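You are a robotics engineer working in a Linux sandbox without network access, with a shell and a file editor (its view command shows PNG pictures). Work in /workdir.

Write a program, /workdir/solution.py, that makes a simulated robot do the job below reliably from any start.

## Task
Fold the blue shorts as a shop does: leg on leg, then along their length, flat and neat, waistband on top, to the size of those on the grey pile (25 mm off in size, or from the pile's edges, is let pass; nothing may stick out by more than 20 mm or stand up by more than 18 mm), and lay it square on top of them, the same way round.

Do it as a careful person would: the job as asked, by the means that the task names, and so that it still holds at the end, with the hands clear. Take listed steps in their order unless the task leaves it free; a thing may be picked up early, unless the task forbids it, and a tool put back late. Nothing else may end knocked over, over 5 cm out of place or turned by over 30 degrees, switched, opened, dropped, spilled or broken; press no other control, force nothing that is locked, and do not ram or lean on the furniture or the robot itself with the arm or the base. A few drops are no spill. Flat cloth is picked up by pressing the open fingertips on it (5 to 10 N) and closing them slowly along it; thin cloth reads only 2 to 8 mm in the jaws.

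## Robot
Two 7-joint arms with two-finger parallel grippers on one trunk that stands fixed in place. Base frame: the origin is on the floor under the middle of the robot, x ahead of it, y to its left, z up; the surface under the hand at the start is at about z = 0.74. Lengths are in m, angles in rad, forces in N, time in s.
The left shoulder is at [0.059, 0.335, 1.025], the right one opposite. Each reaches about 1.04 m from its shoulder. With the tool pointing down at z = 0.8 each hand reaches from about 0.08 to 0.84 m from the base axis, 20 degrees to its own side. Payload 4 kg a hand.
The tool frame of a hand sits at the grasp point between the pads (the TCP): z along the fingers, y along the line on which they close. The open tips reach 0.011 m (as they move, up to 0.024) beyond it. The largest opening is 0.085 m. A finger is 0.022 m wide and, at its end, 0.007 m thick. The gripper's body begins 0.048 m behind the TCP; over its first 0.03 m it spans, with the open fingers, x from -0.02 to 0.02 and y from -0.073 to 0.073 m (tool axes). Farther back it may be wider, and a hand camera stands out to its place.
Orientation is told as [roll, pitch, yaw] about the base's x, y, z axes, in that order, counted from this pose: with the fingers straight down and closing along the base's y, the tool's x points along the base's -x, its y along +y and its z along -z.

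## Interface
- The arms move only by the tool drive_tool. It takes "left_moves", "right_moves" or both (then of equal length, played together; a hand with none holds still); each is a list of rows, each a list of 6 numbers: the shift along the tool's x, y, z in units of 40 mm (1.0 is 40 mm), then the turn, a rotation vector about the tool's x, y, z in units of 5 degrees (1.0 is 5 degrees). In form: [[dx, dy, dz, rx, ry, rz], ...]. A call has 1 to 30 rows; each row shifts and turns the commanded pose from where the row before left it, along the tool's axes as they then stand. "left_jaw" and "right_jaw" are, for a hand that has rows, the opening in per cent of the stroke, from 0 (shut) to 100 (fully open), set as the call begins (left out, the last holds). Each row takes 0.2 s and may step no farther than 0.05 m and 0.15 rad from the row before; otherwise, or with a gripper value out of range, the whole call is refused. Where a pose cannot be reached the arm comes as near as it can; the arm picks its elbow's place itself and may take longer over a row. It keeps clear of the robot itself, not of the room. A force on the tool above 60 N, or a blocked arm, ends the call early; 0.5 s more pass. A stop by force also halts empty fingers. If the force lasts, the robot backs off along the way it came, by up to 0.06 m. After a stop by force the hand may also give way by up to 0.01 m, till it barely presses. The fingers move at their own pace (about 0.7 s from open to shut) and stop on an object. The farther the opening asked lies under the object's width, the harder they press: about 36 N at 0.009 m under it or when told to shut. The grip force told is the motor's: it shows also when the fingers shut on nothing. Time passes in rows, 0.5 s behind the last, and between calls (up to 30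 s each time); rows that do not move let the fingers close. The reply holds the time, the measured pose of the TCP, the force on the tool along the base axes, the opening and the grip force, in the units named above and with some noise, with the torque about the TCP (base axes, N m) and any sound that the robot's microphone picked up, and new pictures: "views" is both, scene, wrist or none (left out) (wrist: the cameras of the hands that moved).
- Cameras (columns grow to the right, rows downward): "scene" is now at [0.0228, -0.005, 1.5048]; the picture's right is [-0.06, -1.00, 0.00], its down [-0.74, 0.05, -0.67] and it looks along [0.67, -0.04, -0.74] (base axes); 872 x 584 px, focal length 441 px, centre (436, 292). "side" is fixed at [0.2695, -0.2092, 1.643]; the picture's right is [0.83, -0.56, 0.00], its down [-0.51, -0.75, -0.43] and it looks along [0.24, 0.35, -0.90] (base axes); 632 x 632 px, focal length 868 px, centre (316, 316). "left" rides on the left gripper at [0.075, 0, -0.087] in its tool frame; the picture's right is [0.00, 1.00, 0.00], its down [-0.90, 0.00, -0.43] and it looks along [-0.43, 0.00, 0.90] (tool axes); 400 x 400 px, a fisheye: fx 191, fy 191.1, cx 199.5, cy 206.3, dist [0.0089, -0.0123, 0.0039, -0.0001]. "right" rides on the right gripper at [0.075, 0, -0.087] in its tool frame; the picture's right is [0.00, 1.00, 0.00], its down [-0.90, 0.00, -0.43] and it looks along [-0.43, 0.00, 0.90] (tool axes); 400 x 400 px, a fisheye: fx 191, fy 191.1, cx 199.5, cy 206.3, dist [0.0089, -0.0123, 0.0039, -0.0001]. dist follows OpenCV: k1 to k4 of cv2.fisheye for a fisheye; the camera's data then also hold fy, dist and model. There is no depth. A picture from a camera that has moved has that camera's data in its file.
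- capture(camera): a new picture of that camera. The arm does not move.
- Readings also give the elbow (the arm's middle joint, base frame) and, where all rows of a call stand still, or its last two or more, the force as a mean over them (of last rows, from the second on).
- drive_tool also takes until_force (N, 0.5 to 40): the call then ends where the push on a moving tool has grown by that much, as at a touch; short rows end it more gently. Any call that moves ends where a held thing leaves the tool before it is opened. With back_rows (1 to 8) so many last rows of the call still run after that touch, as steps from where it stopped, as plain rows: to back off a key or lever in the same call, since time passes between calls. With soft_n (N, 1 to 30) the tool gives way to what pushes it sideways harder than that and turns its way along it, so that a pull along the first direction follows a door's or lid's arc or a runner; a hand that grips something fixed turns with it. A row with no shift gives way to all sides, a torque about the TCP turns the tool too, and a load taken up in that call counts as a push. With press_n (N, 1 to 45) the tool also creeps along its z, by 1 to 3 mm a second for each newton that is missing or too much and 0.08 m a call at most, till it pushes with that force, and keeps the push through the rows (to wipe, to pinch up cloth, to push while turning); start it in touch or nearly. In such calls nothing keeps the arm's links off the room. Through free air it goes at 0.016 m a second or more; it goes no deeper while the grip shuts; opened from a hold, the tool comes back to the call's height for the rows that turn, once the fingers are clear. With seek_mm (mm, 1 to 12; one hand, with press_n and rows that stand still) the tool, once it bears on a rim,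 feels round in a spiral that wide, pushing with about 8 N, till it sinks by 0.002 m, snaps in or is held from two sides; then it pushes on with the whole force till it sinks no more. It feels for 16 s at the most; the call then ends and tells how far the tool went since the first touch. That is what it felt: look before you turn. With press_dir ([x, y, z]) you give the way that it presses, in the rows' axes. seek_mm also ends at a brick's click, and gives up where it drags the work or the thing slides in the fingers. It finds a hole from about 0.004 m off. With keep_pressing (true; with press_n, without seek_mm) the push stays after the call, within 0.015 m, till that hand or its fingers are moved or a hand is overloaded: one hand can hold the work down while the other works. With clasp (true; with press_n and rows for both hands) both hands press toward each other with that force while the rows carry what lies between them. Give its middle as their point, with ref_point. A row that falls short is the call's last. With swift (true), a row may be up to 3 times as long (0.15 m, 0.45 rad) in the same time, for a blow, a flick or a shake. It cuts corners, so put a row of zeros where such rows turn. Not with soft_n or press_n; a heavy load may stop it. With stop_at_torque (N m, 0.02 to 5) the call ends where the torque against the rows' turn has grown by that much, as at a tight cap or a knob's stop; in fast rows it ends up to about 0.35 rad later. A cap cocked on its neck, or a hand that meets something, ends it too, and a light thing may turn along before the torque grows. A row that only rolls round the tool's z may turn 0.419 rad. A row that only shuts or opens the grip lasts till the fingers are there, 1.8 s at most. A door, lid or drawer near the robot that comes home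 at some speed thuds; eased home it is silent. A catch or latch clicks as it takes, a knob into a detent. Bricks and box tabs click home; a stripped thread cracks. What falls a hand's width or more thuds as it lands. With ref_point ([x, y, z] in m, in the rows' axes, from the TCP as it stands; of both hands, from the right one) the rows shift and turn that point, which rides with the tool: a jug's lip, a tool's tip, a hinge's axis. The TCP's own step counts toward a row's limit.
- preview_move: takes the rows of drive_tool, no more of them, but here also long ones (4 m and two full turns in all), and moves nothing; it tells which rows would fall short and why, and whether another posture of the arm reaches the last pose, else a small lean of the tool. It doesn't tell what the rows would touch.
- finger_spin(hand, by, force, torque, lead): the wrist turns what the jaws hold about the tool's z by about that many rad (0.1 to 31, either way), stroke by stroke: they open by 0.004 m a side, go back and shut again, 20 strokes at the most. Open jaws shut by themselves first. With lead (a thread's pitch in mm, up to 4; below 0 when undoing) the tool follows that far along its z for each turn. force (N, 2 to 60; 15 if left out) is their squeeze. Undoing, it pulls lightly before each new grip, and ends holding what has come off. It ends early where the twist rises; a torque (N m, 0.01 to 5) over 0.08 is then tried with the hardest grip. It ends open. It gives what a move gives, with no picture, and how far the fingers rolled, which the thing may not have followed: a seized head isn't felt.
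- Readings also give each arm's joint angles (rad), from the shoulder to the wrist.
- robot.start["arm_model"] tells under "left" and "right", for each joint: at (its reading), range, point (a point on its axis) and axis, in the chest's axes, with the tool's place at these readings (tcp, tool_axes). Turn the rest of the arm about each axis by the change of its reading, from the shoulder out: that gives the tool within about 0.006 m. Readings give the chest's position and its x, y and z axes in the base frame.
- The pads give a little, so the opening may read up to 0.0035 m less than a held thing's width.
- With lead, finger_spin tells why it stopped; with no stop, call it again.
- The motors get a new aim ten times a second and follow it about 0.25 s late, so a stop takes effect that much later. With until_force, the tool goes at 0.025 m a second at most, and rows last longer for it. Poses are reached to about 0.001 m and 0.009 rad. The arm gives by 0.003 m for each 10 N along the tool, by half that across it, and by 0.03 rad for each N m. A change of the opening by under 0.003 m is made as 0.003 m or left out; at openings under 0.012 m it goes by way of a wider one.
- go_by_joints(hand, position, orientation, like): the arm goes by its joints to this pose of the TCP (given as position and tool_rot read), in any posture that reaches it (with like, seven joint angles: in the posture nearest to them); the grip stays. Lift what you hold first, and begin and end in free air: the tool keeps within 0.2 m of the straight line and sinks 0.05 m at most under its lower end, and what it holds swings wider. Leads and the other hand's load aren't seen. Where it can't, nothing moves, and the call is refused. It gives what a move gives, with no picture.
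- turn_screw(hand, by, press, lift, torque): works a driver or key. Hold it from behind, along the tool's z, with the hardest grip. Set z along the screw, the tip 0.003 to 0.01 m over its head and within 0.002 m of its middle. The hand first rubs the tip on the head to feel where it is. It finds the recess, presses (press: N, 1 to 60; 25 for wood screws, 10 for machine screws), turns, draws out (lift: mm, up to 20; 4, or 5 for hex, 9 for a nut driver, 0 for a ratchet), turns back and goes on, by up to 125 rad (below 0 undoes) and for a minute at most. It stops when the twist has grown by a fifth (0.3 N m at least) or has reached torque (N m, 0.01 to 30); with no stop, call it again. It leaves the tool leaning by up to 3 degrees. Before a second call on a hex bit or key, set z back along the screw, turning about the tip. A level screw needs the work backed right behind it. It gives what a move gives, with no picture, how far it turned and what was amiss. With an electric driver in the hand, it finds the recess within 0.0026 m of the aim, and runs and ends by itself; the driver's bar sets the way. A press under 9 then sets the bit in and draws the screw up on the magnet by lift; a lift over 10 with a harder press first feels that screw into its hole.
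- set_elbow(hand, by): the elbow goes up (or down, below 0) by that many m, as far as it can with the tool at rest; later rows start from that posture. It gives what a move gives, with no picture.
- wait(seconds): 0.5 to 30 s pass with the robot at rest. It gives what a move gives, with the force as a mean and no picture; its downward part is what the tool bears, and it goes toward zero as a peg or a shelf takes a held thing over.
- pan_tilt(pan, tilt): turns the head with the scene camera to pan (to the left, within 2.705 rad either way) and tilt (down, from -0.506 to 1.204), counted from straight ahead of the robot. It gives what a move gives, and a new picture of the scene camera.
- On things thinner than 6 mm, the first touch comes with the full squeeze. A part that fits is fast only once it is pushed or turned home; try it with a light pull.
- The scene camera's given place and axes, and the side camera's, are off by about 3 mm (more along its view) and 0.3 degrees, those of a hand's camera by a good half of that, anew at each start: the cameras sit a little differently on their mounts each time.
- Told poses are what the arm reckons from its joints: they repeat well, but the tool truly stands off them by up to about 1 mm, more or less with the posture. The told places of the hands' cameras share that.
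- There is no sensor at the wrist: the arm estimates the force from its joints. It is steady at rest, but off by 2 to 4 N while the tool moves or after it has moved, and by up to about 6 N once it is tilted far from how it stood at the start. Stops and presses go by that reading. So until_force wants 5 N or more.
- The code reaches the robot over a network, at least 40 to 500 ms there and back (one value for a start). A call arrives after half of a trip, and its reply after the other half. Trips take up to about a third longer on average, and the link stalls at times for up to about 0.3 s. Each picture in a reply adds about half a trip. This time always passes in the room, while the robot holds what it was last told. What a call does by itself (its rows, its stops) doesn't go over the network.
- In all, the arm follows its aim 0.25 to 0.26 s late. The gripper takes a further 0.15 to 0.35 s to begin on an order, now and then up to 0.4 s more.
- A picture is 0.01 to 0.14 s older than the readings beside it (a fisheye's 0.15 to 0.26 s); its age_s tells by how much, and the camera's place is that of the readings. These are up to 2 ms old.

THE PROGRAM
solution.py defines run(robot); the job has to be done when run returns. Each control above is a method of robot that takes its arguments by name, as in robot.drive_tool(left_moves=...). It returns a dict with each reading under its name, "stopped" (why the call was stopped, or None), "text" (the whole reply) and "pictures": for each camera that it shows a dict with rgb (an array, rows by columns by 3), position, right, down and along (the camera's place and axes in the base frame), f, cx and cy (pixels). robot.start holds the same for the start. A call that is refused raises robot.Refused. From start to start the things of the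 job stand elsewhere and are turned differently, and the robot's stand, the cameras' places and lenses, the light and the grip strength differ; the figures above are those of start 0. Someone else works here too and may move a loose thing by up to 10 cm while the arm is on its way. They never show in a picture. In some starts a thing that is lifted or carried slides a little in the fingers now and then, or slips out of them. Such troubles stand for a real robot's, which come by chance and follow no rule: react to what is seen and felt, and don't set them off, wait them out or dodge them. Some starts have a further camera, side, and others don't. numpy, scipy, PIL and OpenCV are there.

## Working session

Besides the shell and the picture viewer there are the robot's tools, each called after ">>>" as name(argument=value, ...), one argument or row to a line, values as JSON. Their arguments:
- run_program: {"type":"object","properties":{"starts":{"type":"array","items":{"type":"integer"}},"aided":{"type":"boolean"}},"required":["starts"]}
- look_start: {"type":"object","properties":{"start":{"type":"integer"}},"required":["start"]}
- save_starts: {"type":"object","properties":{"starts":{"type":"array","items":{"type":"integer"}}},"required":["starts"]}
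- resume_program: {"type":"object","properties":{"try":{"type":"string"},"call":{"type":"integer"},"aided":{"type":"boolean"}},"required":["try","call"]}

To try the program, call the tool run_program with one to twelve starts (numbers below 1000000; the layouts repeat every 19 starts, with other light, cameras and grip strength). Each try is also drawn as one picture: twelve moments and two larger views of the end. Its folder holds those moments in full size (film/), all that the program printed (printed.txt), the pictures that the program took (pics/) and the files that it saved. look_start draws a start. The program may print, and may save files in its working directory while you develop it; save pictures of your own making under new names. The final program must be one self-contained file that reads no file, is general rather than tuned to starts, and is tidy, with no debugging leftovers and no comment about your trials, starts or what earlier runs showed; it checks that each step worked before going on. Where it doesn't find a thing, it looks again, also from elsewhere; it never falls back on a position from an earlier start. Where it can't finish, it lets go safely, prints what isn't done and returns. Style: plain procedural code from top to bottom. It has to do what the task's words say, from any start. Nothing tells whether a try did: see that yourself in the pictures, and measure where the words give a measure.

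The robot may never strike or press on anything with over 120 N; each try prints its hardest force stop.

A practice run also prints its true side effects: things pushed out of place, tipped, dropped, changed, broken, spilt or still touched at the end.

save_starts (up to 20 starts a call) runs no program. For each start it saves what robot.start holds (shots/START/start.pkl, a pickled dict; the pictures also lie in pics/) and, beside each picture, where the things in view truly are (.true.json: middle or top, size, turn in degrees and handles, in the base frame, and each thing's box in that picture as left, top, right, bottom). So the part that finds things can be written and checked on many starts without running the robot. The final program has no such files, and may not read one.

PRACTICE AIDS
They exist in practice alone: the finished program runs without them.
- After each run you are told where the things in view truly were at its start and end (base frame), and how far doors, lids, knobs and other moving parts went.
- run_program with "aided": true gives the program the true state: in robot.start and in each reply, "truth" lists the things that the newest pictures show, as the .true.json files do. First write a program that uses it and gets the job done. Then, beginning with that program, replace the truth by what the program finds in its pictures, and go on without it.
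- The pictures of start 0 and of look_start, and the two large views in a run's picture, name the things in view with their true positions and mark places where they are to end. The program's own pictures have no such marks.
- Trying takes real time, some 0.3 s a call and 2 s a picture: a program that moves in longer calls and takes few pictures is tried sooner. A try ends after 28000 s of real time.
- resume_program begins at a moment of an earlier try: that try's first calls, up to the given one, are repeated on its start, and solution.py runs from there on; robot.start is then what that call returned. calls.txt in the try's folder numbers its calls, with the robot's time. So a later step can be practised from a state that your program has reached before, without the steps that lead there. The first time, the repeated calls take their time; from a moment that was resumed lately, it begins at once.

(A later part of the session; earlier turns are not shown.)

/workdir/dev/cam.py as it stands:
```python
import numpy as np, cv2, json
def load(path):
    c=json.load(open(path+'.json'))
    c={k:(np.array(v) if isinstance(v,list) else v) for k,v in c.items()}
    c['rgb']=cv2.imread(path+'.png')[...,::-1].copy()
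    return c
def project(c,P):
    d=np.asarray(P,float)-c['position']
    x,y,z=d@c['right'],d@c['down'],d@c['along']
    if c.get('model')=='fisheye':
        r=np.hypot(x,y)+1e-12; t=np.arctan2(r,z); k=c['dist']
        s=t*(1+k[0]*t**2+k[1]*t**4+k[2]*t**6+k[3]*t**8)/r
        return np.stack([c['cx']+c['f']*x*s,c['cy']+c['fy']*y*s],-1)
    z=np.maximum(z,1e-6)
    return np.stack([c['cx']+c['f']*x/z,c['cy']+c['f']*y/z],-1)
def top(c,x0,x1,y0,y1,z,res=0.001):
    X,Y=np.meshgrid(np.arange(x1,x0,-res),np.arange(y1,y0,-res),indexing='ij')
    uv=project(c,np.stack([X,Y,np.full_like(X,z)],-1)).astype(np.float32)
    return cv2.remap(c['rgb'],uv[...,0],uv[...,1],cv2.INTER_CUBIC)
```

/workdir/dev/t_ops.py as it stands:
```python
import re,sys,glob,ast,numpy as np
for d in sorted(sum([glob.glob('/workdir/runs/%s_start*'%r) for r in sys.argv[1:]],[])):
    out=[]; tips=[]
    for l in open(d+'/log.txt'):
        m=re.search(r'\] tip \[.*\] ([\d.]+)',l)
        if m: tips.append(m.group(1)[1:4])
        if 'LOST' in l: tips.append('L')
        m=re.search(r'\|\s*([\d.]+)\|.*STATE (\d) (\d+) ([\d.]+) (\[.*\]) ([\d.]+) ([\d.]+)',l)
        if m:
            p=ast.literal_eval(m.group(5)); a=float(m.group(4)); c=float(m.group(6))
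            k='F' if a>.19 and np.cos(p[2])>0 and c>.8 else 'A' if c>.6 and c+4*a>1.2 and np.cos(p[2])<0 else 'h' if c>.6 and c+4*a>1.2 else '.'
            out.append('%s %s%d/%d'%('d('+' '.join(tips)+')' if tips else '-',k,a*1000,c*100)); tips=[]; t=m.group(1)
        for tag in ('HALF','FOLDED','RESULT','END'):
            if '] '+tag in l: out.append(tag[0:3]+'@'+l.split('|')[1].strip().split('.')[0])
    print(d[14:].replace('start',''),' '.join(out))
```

```bash
cd /workdir; python3 dev/t_ops.py 036; python3 dev/t_sw.py 036; for d in runs/036_*; do echo == $d; grep -hE '\] (HALF|width|drawn|FOLDED|RESULT|LOST|BACK|MISS|FORCED)' $d/log.txt | cut -c1-200; done
```

```text
036_152 - .48/40 d(.34 .55) .142/48 - A158/99 - F222/99 - A169/99 - F223/99 HAL@248 FOL@283 RES@327 END@348
036_155 - .49/39 d(.30 .40 .61) A177/99 - F223/99 - A171/99 - F225/98 HAL@214 FOL@257 RES@310
036_158 - .49/40 d(.28 .42 .56) .134/46 - A162/99 - F227/99 - A171/99 - F230/99 - A172/99 - F229/98 HAL@278 d(L) .116/48 d(.41 .49) A145/91 - F226/98 HAL@392 HAL@414 FOL@441 END@450
036_160 - .48/33 d(.30 .44 .62) A176/99 - F226/97 - A171/99 - F224/95 - A169/98 - F225/95 - A168/98 - F227/95 - A167/98 - F226/94 - A167/98 - F225/94 - A166/98 END@448
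036_161 - .48/36 d(.31 .49) .94/66 d(.58) A162/98 - F225/99 - A167/99 - F226/99 HAL@263 FOL@295 RES@345
036_162 - .52/40 d(.37 .46 .51) A156/97 - A164/97 - F223/95 - A166/97 - F226/98 HAL@265 FOL@294 RES@341 END@378
036_165 - .48/37 d(.31 .58) A181/99 - F227/98 - A174/97 - F227/98 HAL@209 HAL@239 d(L L) .64/41 d(.59) .136/47 - A163/99 - F226/97 HAL@369 FOL@397 RES@451
036_166 - .50/40 d(.28 .48) .125/50 - A175/99 - F231/98 - A169/99 - F233/99 HAL@225 FOL@257 RES@296
036_169 - .48/36 d(.29 .44 .52) A153/97 - F225/98 - A165/99 - F228/99 HAL@256 FOL@289 FOL@322 RES@360
036_181 - .52/40 d(.35 .53) .129/62 - A171/99 - F224/98 - A169/94 - F223/98 HAL@239 FOL@270 FOL@312 RES@355 END@395
036_185 - .49/40 d(.34 L) .63/51 d(.48 .58) A125/85 - F227/99 - A169/99 - F229/99 HAL@226 FOL@254 RES@293
036_200 - .52/40 d(.36 .53) .136/49 - A167/99 - F220/98 - A169/97 - F220/98 HAL@255 FOL@289 RES@350 END@390
036_152  L0  #1 trav 0.570 rows 17 dur 3.6 x 0.41 mid 0.09 area 0.222 OK  minlen 0.461 0.29/0.36/w0.239 0.33/0.30/w0.240
036_152  L0  #2 trav 0.570 rows 17 dur 3.6 x 0.41 mid 0.09 area 0.223 OK  minlen 0.459 0.29/0.30/w0.242 0.38/0.30/w0.238
036_155  L3  #1 trav 0.570 rows 17 dur 3.6 x 0.41 mid 0.02 area 0.223 OK  minlen 0.464 0.21/0.33/w0.231 0.22/0.26/w0.236
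036_155  L3  #2 trav 0.570 rows 17 dur 3.6 x 0.41 mid 0.02 area 0.225 OK  minlen 0.471 0.31/0.31/w0.230 0.29/0.28/w0.234
036_158  L6  #1 trav 0.570 rows 17 dur 3.7 x 0.41 mid 0.08 area 0.227 OK  minlen 0.461 0.26/0.39/w0.227 0.25/0.30/w0.245
036_158  L6  #2 trav 0.570 rows 17 dur 3.7 x 0.41 mid 0.08 area 0.230 --  minlen 0.000 
036_158  L6  #3 trav 0.570 rows 17 dur 3.7 x 0.41 mid 0.08 area 0.229 OK  minlen 0.469 0.35/0.33/w0.240 0.32/0.32/w0.247
036_158  L6  #4 trav 0.570 rows 17 dur 3.6 x 0.41 mid 0.08 area 0.226 OK  minlen 0.467 0.35/0.36/w0.226 0.33/0.32/w0.242
036_160  L8  #1 trav 0.555 rows 17 dur 3.8 x 0.41 mid 0.14 area 0.226 OK  minlen 0.477 0.27/0.30/w0.233 0.18/0.26/w0.243
036_160  L8  #2 trav 0.555 rows 17 dur 3.8 x 0.41 mid 0.14 area 0.224 --  minlen 0.000 
036_160  L8  #3 trav 0.555 rows 17 dur 3.6 x 0.41 mid 0.14 area 0.225 --  minlen 0.000 
036_160  L8  #4 trav 0.555 rows 17 dur 3.7 x 0.41 mid 0.14 area 0.227 --  minlen 0.000 
036_160  L8  #5 trav 0.555 rows 17 dur 3.8 x 0.41 mid 0.14 area 0.226 --  minlen 0.000 
036_160  L8  #6 trav 0.555 rows 17 dur 3.9 x 0.41 mid 0.14 area 0.225 --  minlen 0.000 
036_161  L9  #1 trav 0.540 rows 17 dur 4.4 x 0.41 mid 0.17 area 0.225 OK  minlen 0.470 0.25/0.33/w0.232 0.17/0.29/w0.240
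036_161  L9  #2 trav 0.540 rows 17 dur 3.8 x 0.41 mid 0.17 area 0.226 OK  minlen 0.476 0.26/0.30/w0.233 0.28/0.30/w0.234
036_162  L10 #1 trav 0.450 rows 17 dur 3.5 x 0.52 mid 0.12 area 0.223 OK  minlen 0.460 0.22/0.31/w0.246 0.15/0.28/w0.238
036_162  L10 #2 trav 0.450 rows 17 dur 4.4 x 0.52 mid 0.12 area 0.226 OK  minlen 0.464 0.20/0.30/w0.251 0.26/0.28/w0.239
036_165  L13 #1 trav 0.545 rows 17 dur 3.6 x 0.41 mid 0.17 area 0.227 OK  minlen 0.463 0.24/0.31/w0.246 0.31/0.33/w0.233
036_165  L13 #2 trav 0.545 rows 17 dur 3.6 x 0.41 mid 0.17 area 0.227 OK  minlen 0.466 0.28/0.29/w0.246 0.29/0.31/w0.233
036_165  L13 #3 trav 0.545 rows 17 dur 3.6 x 0.41 mid 0.17 area 0.226 OK  minlen 0.463 0.25/0.34/w0.237 0.28/0.28/w0.234
036_166  L14 #1 trav 0.500 rows 17 dur 3.6 x 0.46 mid 0.13 area 0.231 OK  minlen 0.477 0.22/0.34/w0.248 0.24/0.28/w0.233
036_166  L14 #2 trav 0.500 rows 17 dur 3.5 x 0.46 mid 0.13 area 0.233 OK  minlen 0.478 0.25/0.33/w0.246 0.32/0.30/w0.238
036_169  L17 #1 trav 0.545 rows 17 dur 3.6 x 0.41 mid 0.17 area 0.225 OK  minlen 0.466 0.24/0.29/w0.233 0.32/0.32/w0.224
036_169  L17 #2 trav 0.545 rows 17 dur 3.5 x 0.41 mid 0.17 area 0.228 OK  minlen 0.469 0.27/0.31/w0.238 0.31/0.31/w0.239
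036_181  L10 #1 trav 0.455 rows 17 dur 3.4 x 0.51 mid 0.12 area 0.224 OK  minlen 0.448 0.31/0.32/w0.246 0.24/0.34/w0.248
036_181  L10 #2 trav 0.455 rows 17 dur 3.4 x 0.51 mid 0.12 area 0.223 OK  minlen 0.452 0.34/0.33/w0.238 0.30/0.33/w0.248
036_185  L14 #1 trav 0.510 rows 17 dur 3.5 x 0.46 mid 0.13 area 0.227 OK  minlen 0.473 0.20/0.34/w0.244 0.40/0.26/w0.231
036_185  L14 #2 trav 0.510 rows 17 dur 4.2 x 0.46 mid 0.13 area 0.229 OK  minlen 0.476 0.21/0.34/w0.233 0.28/0.28/w0.229
036_200  L10 #1 trav 0.440 rows 17 dur 3.4 x 0.53 mid 0.13 area 0.220 OK  minlen 0.457 0.35/0.29/w0.237 0.26/0.34/w0.241
036_200  L10 #2 trav 0.440 rows 17 dur 3.5 x 0.53 mid 0.13 area 0.220 OK  minlen 0.450 0.35/0.27/w0.239 0.27/0.34/w0.238
== runs/036_start152
[59|160.4|1265] FORCED
[94|248.4|1926] HALF [0.405, 0.067, 0.033] 0.886 0.116 [[-0.006, -0.299], [0.466, 0.005]]
[94|248.4|1926] width 0.293 -0.038
[101|264.3|2072] drawn 0.07 0.035 0.875
[107|283.0|2203] FOLDED [0.76, -0.06, 0.031] 0.835 0.068 [0.256, 0.303]
[123|327.2|2615] RESULT [0.013, -0.002] 0.008 0.728 0.068 [[0.012, 0.01], [-0.017, -0.006]]
[128|340.5|2630] LOST inspect Spoiled('the shorts do not lie square on the pile')
== runs/036_start155
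[57|134.7|1090] FORCED
[91|214.5|1660] HALF [0.402, -0.0, -0.027] 0.927 0.114 [[-0.005, -0.302], [0.472, 0.004]]
[91|214.5|1660] width 0.283 -0.074
[98|229.3|1812] drawn 0.0 -0.06 0.907
[105|257.4|2027] FOLDED [0.821, -0.174, -0.116] 0.945 0.072 [0.271, 0.312]
[125|310.9|2388] RESULT [0.003, -0.001] 0.024 0.917 0.071 [[0.006, 0.009], [-0.005, -0.006]]
[136|341.5|2480] BACK [-0.004, -0.01] -0.023 0.919 0.071
== runs/036_start158
[69|156.4|1394] FORCED
[129|278.1|2347] HALF [0.427, 0.059, -0.082] 0.869 0.116 [[-0.016, -0.296], [0.463, 0.005]]
[129|278.1|2347] width 0.273 -0.084
[129|278.1|2347] LOST fold_length Spoiled('the side seam has flopped over')
[185|392.4|3136] HALF [0.401, 0.063, -0.032] 0.864 0.116 [[-0.015, -0.295], [0.465, 0.004]]
[185|392.4|3136] width 0.266 -0.106
[192|404.4|3212] LOST fold_length Lost('the fingers did not catch all layers')
[197|414.5|3269] HALF [0.401, 0.063, -0.033] 0.87 0.115 [[-0.009, -0.292], [0.463, 0.006]]
[197|414.5|3269] width 0.271 -0.092
[204|427.3|3334] drawn 0.07 -0.084 0.878
[210|441.8|3411] FOLDED [0.746, -0.1, 0.005] 0.755 0.068 [0.273, 0.284]
[210|441.8|3411] LOST lay_on_pile Spoiled('the shorts are not folded neatly')
== runs/036_start160
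[58|132.8|1121] FORCED
[206|441.3|3148] LOST spread Hopeless('the shorts would not lie flat')
== runs/036_start161
[14| 43.8|  89] BACK [-0.0, 0.005] 0.018 0.357 0.045
[77|189.6|1324] FORCED
[111|263.7|1896] HALF [0.392, 0.156, 0.005] 0.864 0.118 [[-0.007, -0.3], [0.47, 0.002]]
[111|263.7|1896] width 0.297 -0.018
[118|277.4|2027] drawn 0.0 0.028 0.889
[125|295.6|2145] FOLDED [0.82, 0.018, -0.081] 0.853 0.069 [0.268, 0.304]
[143|345.9|2489] RESULT [0.006, -0.003] 0.041 0.846 0.073 [[0.008, 0.005], [-0.001, -0.001]]
[154|371.2|2553] BACK [0.009, 0.006] 0.024 0.835 0.073
== runs/036_start162
[75|178.5|1571] FORCED
[111|265.9|2171] HALF [0.513, 0.114, -0.014] 0.927 0.119 [[-0.004, -0.3], [0.483, 0.006]]
[111|265.9|2171] width 0.299 -0.03
[118|279.4|2274] drawn 0.05 -0.007 0.97
[124|294.6|2414] FOLDED [0.913, -0.043, 0.058] 0.909 0.069 [0.266, 0.302]
[144|341.2|2778] RESULT [0.004, 0.003] 0.009 0.696 0.067 [[0.007, 0.017], [-0.017, -0.003]]
[149|355.3|2795] LOST inspect Spoiled('the shorts do not lie square on the pile')
[159|376.2|2865] BACK [-0.001, -0.004] -0.003 0.74 0.067
== runs/036_start165
[14| 42.5|  67] BACK [-0.0, 0.001] 0.01 0.296 0.033
[58|134.8| 909] FORCED
[93|209.3|1400] HALF [0.418, 0.166, 0.043] 0.98 0.113 [[-0.008, -0.299], [0.466, 0.002]]
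[93|209.3|1400] width 0.297 -0.024
[100|221.5|1481] drawn 0.011 0.06 0.931
[103|231.7|1843] LOST fold_length Lost('stopped in row 7 (right hand): the arm was blocked; the commanded pose is now the measured one')
[108|239.4|1874] HALF [0.718, 0.184, 0.025] 0.3 0.064 [[-0.006, -0.303], [0.258, 0.003]]
[108|239.4|1874] LOST fold_length Spoiled('the legs do not lie on each other')
[168|369.3|2860] HALF [0.396, 0.157, 0.017] 0.839 0.12 [[-0.005, -0.298], [0.471, 0.006]]
[168|369.3|2861] width 0.311 0.022
[175|382.1|2928] drawn 0.0 0.045 0.894
[181|397.3|3005] FOLDED [0.821, 0.025, 0.039] 0.798 0.07 [0.28, 0.304]
[198|451.6|3313] RESULT [0.004, -0.008] -0.016 0.884 0.073 [[0.005, -0.007], [0.005, -0.008]]
[209|478.5|3376] BACK [0.007, 0.008] -0.02 0.882 0.073
== runs/036_start166
[59|145.3|1140] FORCED
[95|225.9|1685] HALF [0.465, 0.123, -0.031] 0.896 0.118 [[-0.008, -0.304], [0.474, 0.003]]
[95|225.9|1685] width 0.294 -0.044
[102|238.6|1828] drawn 0.001 -0.034 0.921
[108|257.2|2036] FOLDED [0.884, -0.039, -0.025] 0.851 0.071 [0.277, 0.3]
[124|296.1|2367] RESULT [0.003, -0.007] 0.006 0.939 0.071 [[0.006, 0.004], [-0.001, -0.012]]
== runs/036_start169
[14| 46.4|  70] BACK [-0.001, 0.003] -0.006 0.254 0.022
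[67|173.1|1303] FORCED
[102|256.7|1971] HALF [0.396, 0.15, -0.008] 0.757 0.126 [[-0.002, -0.297], [0.488, 0.017]]
[102|256.7|1971] width 0.318 0.045
[109|271.9|2100] drawn 0.0 0.037 0.892
[115|289.9|2233] FOLDED [0.834, 0.013, -0.052] 0.762 0.075 [0.28, 0.322]
[123|308.3|2370] LOST lay_on_pile Lost('the fingers did not catch all layers')
[129|322.2|2449] FOLDED [0.834, 0.015, -0.073] 0.769 0.073 [0.274, 0.322]
[145|360.4|2798] RESULT [0.002, -0.003] -0.009 0.879 0.074 [[0.008, 0.002], [-0.003, 0.004]]
[156|388.2|2890] BACK [0.001, 0.013] -0.008 0.894 0.072
== runs/036_start181
[59|154.0|1293] FORCED
[95|239.6|1925] HALF [0.498, 0.104, 0.029] 0.767 0.127 [[-0.006, -0.299], [0.486, 0.016]]
[95|239.6|1925] width 0.323 0.037
[102|252.5|2062] drawn 0.056 0.066 0.976
[108|270.2|2204] FOLDED [0.874, -0.019, 0.027] 0.822 0.072 [0.267, 0.32]
[120|300.3|2353] LOST lay_on_pile Lost('the fingers did not catch all layers')
[126|312.9|2430] FOLDED [0.881, -0.017, 0.014] 0.744 0.07 [0.262, 0.32]
[143|355.6|2788] RESULT [0.01, 0.002] 0.002 0.738 0.073 [[0.012, -0.006], [-0.01, 0.006]]
[148|368.9|2806] LOST inspect Spoiled('the shorts do not lie square on the pile')
[158|392.7|2880] BACK [0.006, -0.005] -0.029 0.719 0.073
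== runs/036_start185
[21| 53.4| 427] LOST stopped in row 9 (left hand): the held thing left the tool; the commanded pose is now the measured one
[67|146.6|1241] FORCED
[102|226.6|1907] HALF [0.449, 0.126, 0.023] 0.902 0.117 [[-0.005, -0.304], [0.473, 0.002]]
[102|226.6|1907] width 0.301 -0.025
[109|238.3|2028] drawn 0.014 0.029 0.934
[115|254.6|2163] FOLDED [0.86, -0.016, -0.019] 0.899 0.069 [0.263, 0.307]
[132|293.8|2529] RESULT [0.013, 0.001] 0.039 0.819 0.071 [[0.016, 0.01], [-0.002, -0.002]]
== runs/036_start200
[59|162.8|1392] FORCED
[95|255.3|2105] HALF [0.508, 0.109, 0.047] 0.949 0.113 [[-0.006, -0.301], [0.469, 0.005]]
[95|255.3|2105] width 0.284 -0.073
[102|270.2|2197] drawn 0.054 0.015 0.974
[108|289.1|2373] FOLDED [0.909, -0.024, 0.033] 0.839 0.068 [0.27, 0.293]
[129|350.1|2804] RESULT [0.01, -0.002] 0.053 0.748 0.069 [[0.011, 0.021], [-0.002, -0.009]]
[134|364.1|2822] LOST inspect Spoiled('the shorts do not lie square on the pile')
[144|387.6|2892] BACK [0.01, -0.006] 0.087 0.772 0.069
```

```bash
cd /workdir; cat dev/stage.py; cat dev/pick.py; grep -E 'STATE|TRUTH' runs/036_start160/log.txt | tail -12 | cut -c1-260; sed -n '/\] HALF/,/LOST/p' runs/036_start165/log.txt | head -24 | cut -c1-330
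```

```text
"""stage.py RUN TAG [cam] [offset] [starts]: montage of the picture taken at each log line holding TAG"""
import sys, glob, re, os, numpy as np, cv2
sys.path.insert(0, '/workdir/dev')
from cam import *
def events(d):
    groups = sorted({int(os.path.basename(f).split('_')[0]) for f in glob.glob(d + '/pics/*.png') if re.match(r'\d+_', os.path.basename(f))})
    L = open(d + '/log.txt').read().split('\n')
    if any('PIC' in l for l in L):
        calls = [int(l[1:].split('|')[0]) for l in L if ' PIC' in l]
        return L, dict(zip(calls, groups[len(groups) - len(calls):]))
    calls = sorted({int(l[1:].split('|')[0]) for l in L if 'views=' in l or 'TRUTH' in l})
    return L, dict(zip(calls[::-1], groups[::-1]))
def tile(ims, cols):
    while len(ims) % cols: ims.append(np.zeros_like(ims[0]))
    return np.vstack([np.hstack(ims[i:i + cols]) for i in range(0, len(ims), cols)])
if __name__ == '__main__':
    run, tag = sys.argv[1:3]
    cam = sys.argv[3] if len(sys.argv) > 3 else 'scene'
    off = int(sys.argv[4]) if len(sys.argv) > 4 else 0
    dirs = ['runs/%s_start%s' % (run, s) for s in sys.argv[5].split(',')] if len(sys.argv) > 5 else sorted(glob.glob('runs/%s_start*' % run), key=lambda d: int(d.split('start')[1]))
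    half = float(os.environ.get('HALF', 0.37)); px = int(os.environ.get('PX', 440)); ims = []
    for d in dirs:
        if not os.path.exists(d + '/log.txt'): continue
        L, ev = events(d)
        for l in L:
            if re.search(tag, l):
                n = int(l[1:].split('|')[0])
                cs = [k for k in sorted(ev) if os.path.exists('%s/pics/%03d_%s.png' % (d, ev[k], cam))]
                before = [k for k in cs if k <= n]
                i = len(before) - 1 + off
                if not 0 <= i < len(cs): continue
                c = load('%s/pics/%03d_%s' % (d, ev[cs[i]], cam))
                if os.environ.get('RAW'):
                    im = cv2.resize(c['rgb'], (px, px * c['rgb'].shape[0] // c['rgb'].shape[1]), interpolation=cv2.INTER_CUBIC)
                else:
                    t = top(c, 0.1, 1.2, -1.1, 0.9, 0.745, 0.01).astype(float)
                    m = ((t[..., 2] - t[..., 0]) / (t[..., 2] + t[..., 0] + 12) > 0.13) & (t[..., 2] > t[..., 1])
                    ii, jj = np.nonzero(m)
                    x, y = (1.2 - 0.01 * np.median(ii), 0.9 - 0.01 * np.median(jj)) if len(ii) else (0.6, 0)
                    im = cv2.resize(top(c, x - half, x + half, y - half, y + half, float(os.environ.get('Z', 0.745)), 2 * half / px), (px, px))
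                    im = np.clip(im.astype(float) * float(os.environ.get('GAIN', 1.25)), 0, 255).astype(np.uint8)
                im = np.ascontiguousarray(im)
                cv2.putText(im, '%s #%d' % (d.split('start')[1], cs[i]), (4, 18), 0, 0.6, (255, 0, 0), 2)
                ims.append(im)
    cv2.imwrite(os.environ.get('OUT', 'dev/v.png'), tile(ims, int(os.environ.get('COLS', 4)))[..., ::-1])
"""pick.py RUN_START:CALL:CAM[:top] ...: chosen pictures side by side; call -1 is the last"""
import sys, os, numpy as np, cv2
sys.path.insert(0, '/workdir/dev')
from stage import *
px = int(os.environ.get('PX', 400)); half = float(os.environ.get('HALF', 0.28)); ims = []
for a in sys.argv[1:]:
    r, n, cam, *mode = a.split(':'); d = glob.glob('runs/%s*' % r)[0] if '_' not in r else 'runs/' + r.replace('_', '_start')
    L, ev = events(d); cam = {'l': 'left', 'r': 'right', 's': 'scene'}[cam]
    ks = [k for k in sorted(ev) if os.path.exists('%s/pics/%03d_%s.png' % (d, ev[k], cam))]
    n = int(n); k = ks[n] if n < 0 else max(k for k in ks if k <= n)
    c = load('%s/pics/%03d_%s' % (d, ev[k], cam))
    if mode:
        t = top(c, 0.1, 1.2, -1.1, 0.9, 0.745, 0.01).astype(float)
        m = ((t[..., 2] - t[..., 0]) / (t[..., 2] + t[..., 0] + 12) > 0.13) & (t[..., 2] > t[..., 1])
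        ii, jj = np.nonzero(m); x, y = 1.2 - 0.01 * np.mean(np.percentile(ii, [2, 98])), 0.9 - 0.01 * np.mean(np.percentile(jj, [2, 98]))
        im = cv2.resize(top(c, x - half, x + half, y - half, y + half, float(os.environ.get('Z', 0.748)), 2 * half / px), (px, px))
    else:
        im = c['rgb']; g = im.astype(float); m = ((g[..., 2] - g[..., 0]) / (g[..., 2] + g[..., 0] + 12) > 0.13) & (g[..., 2] > g[..., 1])
        m = cv2.morphologyEx(m.astype(np.uint8), cv2.MORPH_OPEN, np.ones((5, 5)))
        ii, jj = np.nonzero(m)
        if len(ii):
            (i0, i1), (j0, j1) = np.percentile(ii, [0.3, 99.7]), np.percentile(jj, [0.3, 99.7]); k2 = int(min(max(i1 - i0, j1 - j0) / 2 + 14, 200))
            i, j = int(np.clip((i0 + i1) / 2, k2, im.shape[0] - k2)), int(np.clip((j0 + j1) / 2, k2, im.shape[1] - k2)); im = im[i - k2:i + k2, j - k2:j + k2]
        im = cv2.resize(im, (px, px), interpolation=cv2.INTER_CUBIC)
    m = im[..., 2].astype(int) - im[..., 0] > 20; g = 165. / np.median(im[..., 2][m]) if m.any() else 1
    im = np.ascontiguousarray(np.clip(im * g, 0, 255).astype(np.uint8))
    cv2.putText(im, '%s #%d %s' % (r, k, cam[0]), (4, 16), 0, 0.5, (255, 0, 0), 1); ims.append(im)
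cv2.imwrite(os.environ.get('OUT', 'dev/v.png'), tile(ims, int(os.environ.get('COLS', 4)))[..., ::-1])
[157|334.4|2583]    TRUTH 0.769 0.94 [[0.84, -0.14, 0.747], [0.827, 0.406, 0.753], [0.396, 0.294, 0.755], [0.404, -0.032, 0.755]] [0.372, 0.13, 0.742] [[0.83, 0.416, 0.76], [0.392, 0.31, 0.753], [0.396, -0.04, 0.749], [0.84, -0.142, 0.759]]
[157|334.4|2583] STATE 0 4 0.226 [0.377, 0.13, 0.026] 0.945 0.46
[158|338.2|2588]    TRUTH 0.769 0.94 [[0.84, -0.14, 0.747], [0.827, 0.406, 0.753], [0.396, 0.294, 0.755], [0.404, -0.032, 0.755]] [0.372, 0.13, 0.742] [[0.83, 0.416, 0.76], [0.392, 0.31, 0.753], [0.396, -0.04, 0.749], [0.84, -0.142, 0.759]]
[170|361.4|2756]    TRUTH 0.785 0.71 [[0.365, -0.167, 0.763], [0.377, 0.426, 0.774], [0.73, 0.315, 0.742], [0.743, -0.022, 0.742]] [0.755, 0.146, 0.742] [[0.729, 0.327, 0.754], [0.346, 0.443, 0.754], [0.34, -0.179, 0.756], [0.734, -0.039, 0.751]]
[170|361.4|2756] STATE 0 4 0.167 [0.754, 0.149, 3.19] 0.987 0.414
[171|364.6|2761]    TRUTH 0.785 0.71 [[0.365, -0.167, 0.763], [0.377, 0.426, 0.774], [0.73, 0.315, 0.742], [0.743, -0.022, 0.742]] [0.755, 0.146, 0.742] [[0.729, 0.327, 0.754], [0.346, 0.443, 0.754], [0.34, -0.179, 0.756], [0.734, -0.039, 0.751]]
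[182|387.3|2896]    TRUTH 0.77 0.94 [[0.834, -0.142, 0.745], [0.834, 0.401, 0.753], [0.397, 0.292, 0.755], [0.404, -0.033, 0.754]] [0.37, 0.127, 0.742] [[0.843, 0.405, 0.751], [0.392, 0.309, 0.753], [0.4, -0.049, 0.744], [0.838, -0.146, 0.756]]
[182|387.3|2896] STATE 0 5 0.225 [0.375, 0.129, 0.015] 0.943 0.456
[183|391.1|2900]    TRUTH 0.77 0.94 [[0.834, -0.142, 0.745], [0.834, 0.401, 0.753], [0.397, 0.292, 0.755], [0.404, -0.033, 0.754]] [0.37, 0.127, 0.742] [[0.843, 0.405, 0.751], [0.392, 0.309, 0.753], [0.4, -0.049, 0.744], [0.838, -0.146, 0.756]]
[196|417.1|3019]    TRUTH 0.788 0.71 [[0.36, -0.169, 0.762], [0.362, 0.428, 0.778], [0.724, 0.315, 0.742], [0.73, -0.023, 0.741]] [0.748, 0.146, 0.742] [[0.723, 0.328, 0.753], [0.327, 0.438, 0.762], [0.335, -0.172, 0.758], [0.723, -0.038, 0.753]]
[196|417.1|3019] STATE 0 5 0.166 [0.746, 0.151, 3.184] 0.989 0.449
[197|421.1|3024]    TRUTH 0.788 0.71 [[0.36, -0.169, 0.762], [0.362, 0.428, 0.778], [0.724, 0.315, 0.742], [0.73, -0.023, 0.741]] [0.748, 0.146, 0.742] [[0.723, 0.328, 0.753], [0.327, 0.438, 0.762], [0.335, -0.172, 0.758], [0.723, -0.038, 0.753]]
[93|209.3|1400] HALF [0.418, 0.166, 0.043] 0.98 0.113 [[-0.008, -0.299], [0.466, 0.002]]
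[93|209.3|1400] leg -1 [0.443, 0.302] [0.472, 0.057] 0.312 0.27
[93|209.3|1400] width 0.297 -0.024
[94|212.3|1405] PIC
[94|212.3|1405]    TRUTH 0.771 0.48 [[0.876, -0.127, 0.75], [0.865, -0.088, 0.745], [0.412, -0.015, 0.744], [0.409, -0.001, 0.764]] [0.423, 0.166, 0.748] [[0.418, 0.171, 0.755], [0.412, -0.015, 0.744], [0.876, -0.127, 0.75], [0.874, 0.134, 0.753]]
[94|212.3|1405]   drive 10 views=wrist left_ja=76 right_j=76 swift=True  ('l', [0.443, 0.162, 0.848, 0.095, -0.546, -1.531], [-0.1, -0.2, -0.3], 0.0656, [-0.7, -1.0, 1.1]) ('r', [0.452, 0.011, 0.848, 0.029, 0.553, 1.65], [-1.1, -1.7, -2.3], 0.0653, [-0.3, -1.4, 0.2])
[95|213.9|1411]   drive 3   ('l', [0.443, 0.162, 0.765, 0.095, -0.546, -1.531], [1.5, -0.4, 5.8], 0.0659, [-0.5, -0.8, 1.1]) ('r', [0.427, 0.01, 0.765, 0.029, 0.553, 1.65], [0.1, -2.7, 5.3], 0.0656, [-0.2, -1.1, -0.1])
[96|214.9|1418]   drive 2 press_n=6  ('l', [0.442, 0.162, 0.763, 0.092, -0.549, -1.53], [1.1, -0.3, 6.3], 0.0659, [-0.5, -0.8, 1.1]) ('r', [0.426, 0.009, 0.763, 0.024, 0.556, 1.649], [-0.4, -2.7, 5.7], 0.0656, [-0.2, -1.1, -0.1])
[97|216.2|1429]   drive 3 press_n=6 left_ja=57 right_j=57  ('l', [0.446, 0.163, 0.766, 0.1, -0.544, -1.542], [-4.5, -1.3, 7.3], 0.0499, [-0.5, -0.8, 1.1]) ('r', [0.429, 0.008, 0.766, 0.043, 0.552, 1.653], [-3.2, -1.8, 4.8], 0.0493, [-0.2, -1.1, -0.1])
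[98|218.0|1446]   drive 3 press_n=6 left_ja=38 right_j=38  ('l', [0.454, 0.166, 0.768, 0.151, -0.543, -1.549], [-2.1, -2.7, 7.0], 0.0323, [-0.5, -0.8, 1.1]) ('r', [0.436, 0.008, 0.768, 0.08, 0.56, 1.666], [-3.0, -2.9, 4.2], 0.0328, [-0.2, -1.1, -0.2])
[99|219.8|1462]   drive 3 press_n=6 left_ja=19 right_j=19  ('l', [0.458, 0.166, 0.768, 0.234, -0.537, -1.569], [0.0, -0.1, 3.9], 0.0141, [-0.5, -0.7, 1.1]) ('r', [0.443, 0.007, 0.769, 0.162, 0.567, 1.698], [-2.0, -0.8, 5.0], 0.0152, [-0.2, -1.1, -0.4])
[100|221.5|1481]   drive 3 press_n=6 left_ja=0 right_j=0  ('l', [0.457, 0.165, 0.768, 0.345, -0.549, -1.61], [-0.6, -0.3, 5.5], 0.0088, [-0.4, -0.5, 1.2]) ('r', [0.44, 0.007, 0.769, 0.278, 0.574, 1.722], [-0.7, -2.3, 4.9], 0.012, [-0.2, -1.2, -0.6])
[100|221.5|1481] edge 0.0 {'left': np.float64(0.0006997581792652158), 'right': np.float64(-0.025182906173428974)} {'left': np.float64(-0.015426588385136851), 'right': np.float64(-0.14800209876410464)}
[100|221.5|1481] drawn 0.011 0.06 0.931
[101|227.6|1644]   drive 25   ('l', [0.858, 0.19, 0.791, 0.346, -0.541, -1.611], [-0.6, -0.9, -1.1], 0.008, [-0.2, -1.0, 1.6]) ('r', [0.887, 0.034, 0.789, 0.587, 0.629, 1.836], [1.2, -0.6, -1.8], 0.0104, [0.0, -1.4, 1.3])
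[102|229.0|1727]   drive 1 left_ja=41 right_j=41  ('l', [0.858, 0.19, 0.791, 0.346, -0.541, -1.611], [-0.3, -0.8, -1.0], 0.0347, [-0.2, -1.0, 1.6]) ('r', [0.887, 0.034, 0.789, 0.587, 0.629, 1.836], [0.7, -3.5, -0.3], 0.0355, [0.0, -1.4, 1.3])
[103|231.7|1843]   drive 7  stopped in row 7 (right hand): the arm was blocked; the commanded pose is now the measured one ('l', [0.892, 0.215, 0.868, 0.495, -0.558, -1.604], [0.5, -1.4, 0.5], 0.0347, [-0.3, -1.0, 1.6]) ('r', [0.911, 0.013, 0.836, 0.642, 0.652, 1.829], [-0.3, -4.3, -1.0], 0.0355, [0.0, -1.3, 1.4])
[103|231.7|1843] LOST fold_length Lost('stopped in row 7 (right hand): the arm was blocked; the commanded pose is now the measured one')
[108|239.4|1874] HALF [0.718, 0.184, 0.025] 0.3 0.064 [[-0.006, -0.303], [0.258, 0.003]]
[108|239.4|1874] leg -1 [0.14, 0.303] [0.235, 0.006] 0.326 0.301
[108|239.4|1874] LOST fold_length Spoiled('the legs do not lie on each other')
[168|369.3|2860] HALF [0.396, 0.157, 0.017] 0.839 0.12 [[-0.005, -0.298], [0.471, 0.006]]
[168|369.3|2861] leg -1 [0.448, 0.297] [0.465, 0.023] 0.345 0.287
[168|369.3|2861] width 0.311 0.022
```

```bash
cd /workdir; COLS=4 PX=440 python3 dev/stage.py 036 RESULT r 0 152 162 181 200 155 166 185 169
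```

```text
Traceback (most recent call last):
  File "/workdir/dev/stage.py", line 45, in <module>
    cv2.imwrite(os.environ.get('OUT', 'dev/v.png'), tile(ims, int(os.environ.get('COLS', 4)))[..., ::-1])
                                                    ~~~~^^^^^^^^^^^^^^^^^^^^^^^^^^^^^^^^^^^^^
  File "/workdir/dev/stage.py", line 15, in tile
    return np.vstack([np.hstack(ims[i:i + cols]) for i in range(0, len(ims), cols)])
           ~~~~~~~~~^^^^^^^^^^^^^^^^^^^^^^^^^^^^^^^^^^^^^^^^^^^^^^^^^^^^^^^^^^^^^^^^
ValueError: need at least one array to concatenate
```

```bash
cd /workdir; COLS=4 PX=440 HALF=0.22 Z=0.785 python3 dev/stage.py 036 RESULT right 0 152,162,181,200,155,166,185,169
```

```text
(no output)
```

View /workdir/dev/v.png

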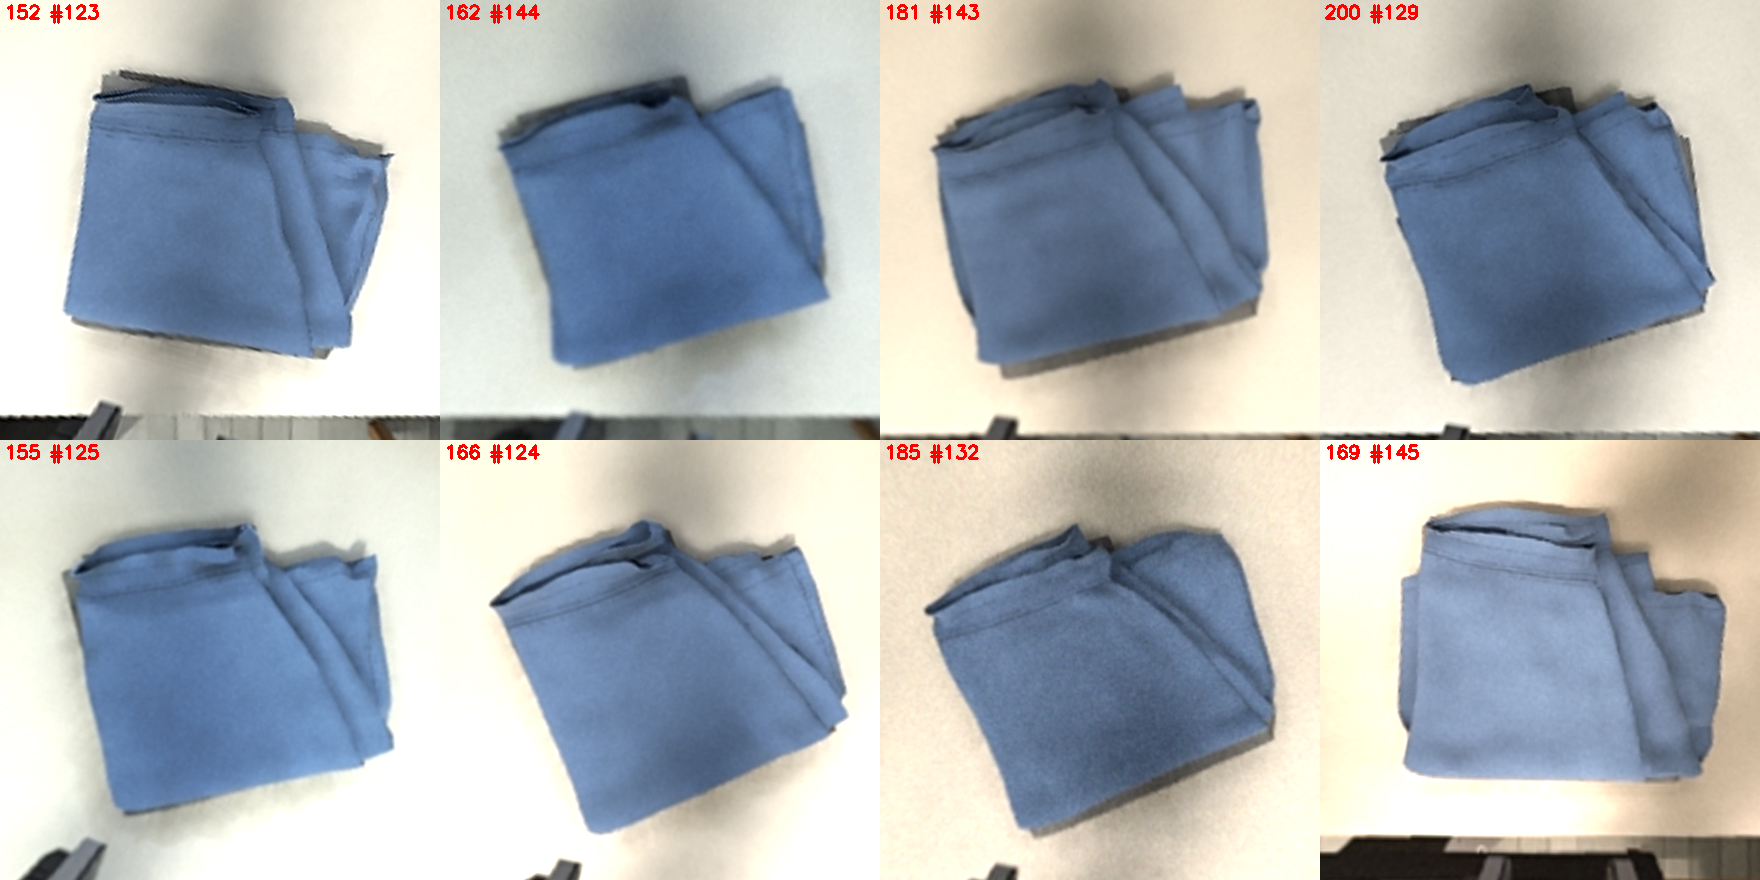

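```bash
cd /workdir; grep -E 'STATE' runs/036_start160/log.txt | cut -c1-120; grep -E 'STATE' runs/036_start158/log.txt | cut -c1-120; COLS=5 PX=380 HALF=0.36 python3 dev/stage.py 036 'STATE 0' scene 0 160
```

```text
[6| 18.8|  30] STATE 0 0 0.048 [0.481, 0.261, -0.441] 0.331 0.441
[45|105.1| 932] STATE 1 0 0.176 [0.811, 0.141, 3.144] 0.999 0.358
[58|132.8|1121] STATE 0 1 0.226 [0.394, 0.133, 0.038] 0.978 0.407
[70|156.0|1309] STATE 0 0 0.171 [0.766, 0.125, 3.136] 0.99 0.362
[82|179.8|1448] STATE 0 1 0.224 [0.387, 0.113, 0.113] 0.956 0.439
[95|206.0|1683] STATE 0 1 0.169 [0.759, 0.127, 3.13] 0.985 0.363
[107|229.8|1898] STATE 0 2 0.225 [0.385, 0.129, 0.056] 0.957 0.45
[120|256.9|2085] STATE 0 2 0.168 [0.757, 0.134, 3.159] 0.988 0.399
[132|281.6|2231] STATE 0 3 0.227 [0.382, 0.131, 0.046] 0.954 0.45
[145|309.9|2410] STATE 0 3 0.167 [0.749, 0.147, 3.198] 0.989 0.411
[157|334.4|2583] STATE 0 4 0.226 [0.377, 0.13, 0.026] 0.945 0.46
[170|361.4|2756] STATE 0 4 0.167 [0.754, 0.149, 3.19] 0.987 0.414
[182|387.3|2896] STATE 0 5 0.225 [0.375, 0.129, 0.015] 0.943 0.456
[196|417.1|3019] STATE 0 5 0.166 [0.746, 0.151, 3.184] 0.989 0.449
[6| 18.3|  29] STATE 0 0 0.049 [0.281, -0.212, -0.619] 0.401 0.383
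[45|103.9| 959] STATE 1 0 0.134 [0.613, -0.035, 2.792] 0.46 0.526
[57|132.8|1223] STATE 0 0 0.162 [0.723, 0.098, 3.198] 0.996 0.326
[69|156.4|1394] STATE 0 1 0.227 [0.394, 0.077, 0.022] 0.997 0.368
[81|180.0|1600] STATE 0 0 0.171 [0.757, 0.086, 3.14] 0.995 0.335
[93|204.4|1815] STATE 0 1 0.23 [0.385, 0.072, 0.044] 0.991 0.449
[105|226.9|2045] STATE 0 1 0.172 [0.77, 0.093, 3.151] 0.993 0.392
[119|257.1|2199] STATE 0 2 0.229 [0.389, 0.07, -0.003] 0.987 0.432
[134|283.5|2354] STATE 0 2 0.116 [0.414, 0.07, -0.101] 0.482 0.449
[163|346.7|2916] STATE 1 2 0.145 [0.676, 0.098, 3.155] 0.914 0.372
[175|371.0|3022] STATE 0 3 0.226 [0.379, 0.072, 0.005] 0.985 0.426
```

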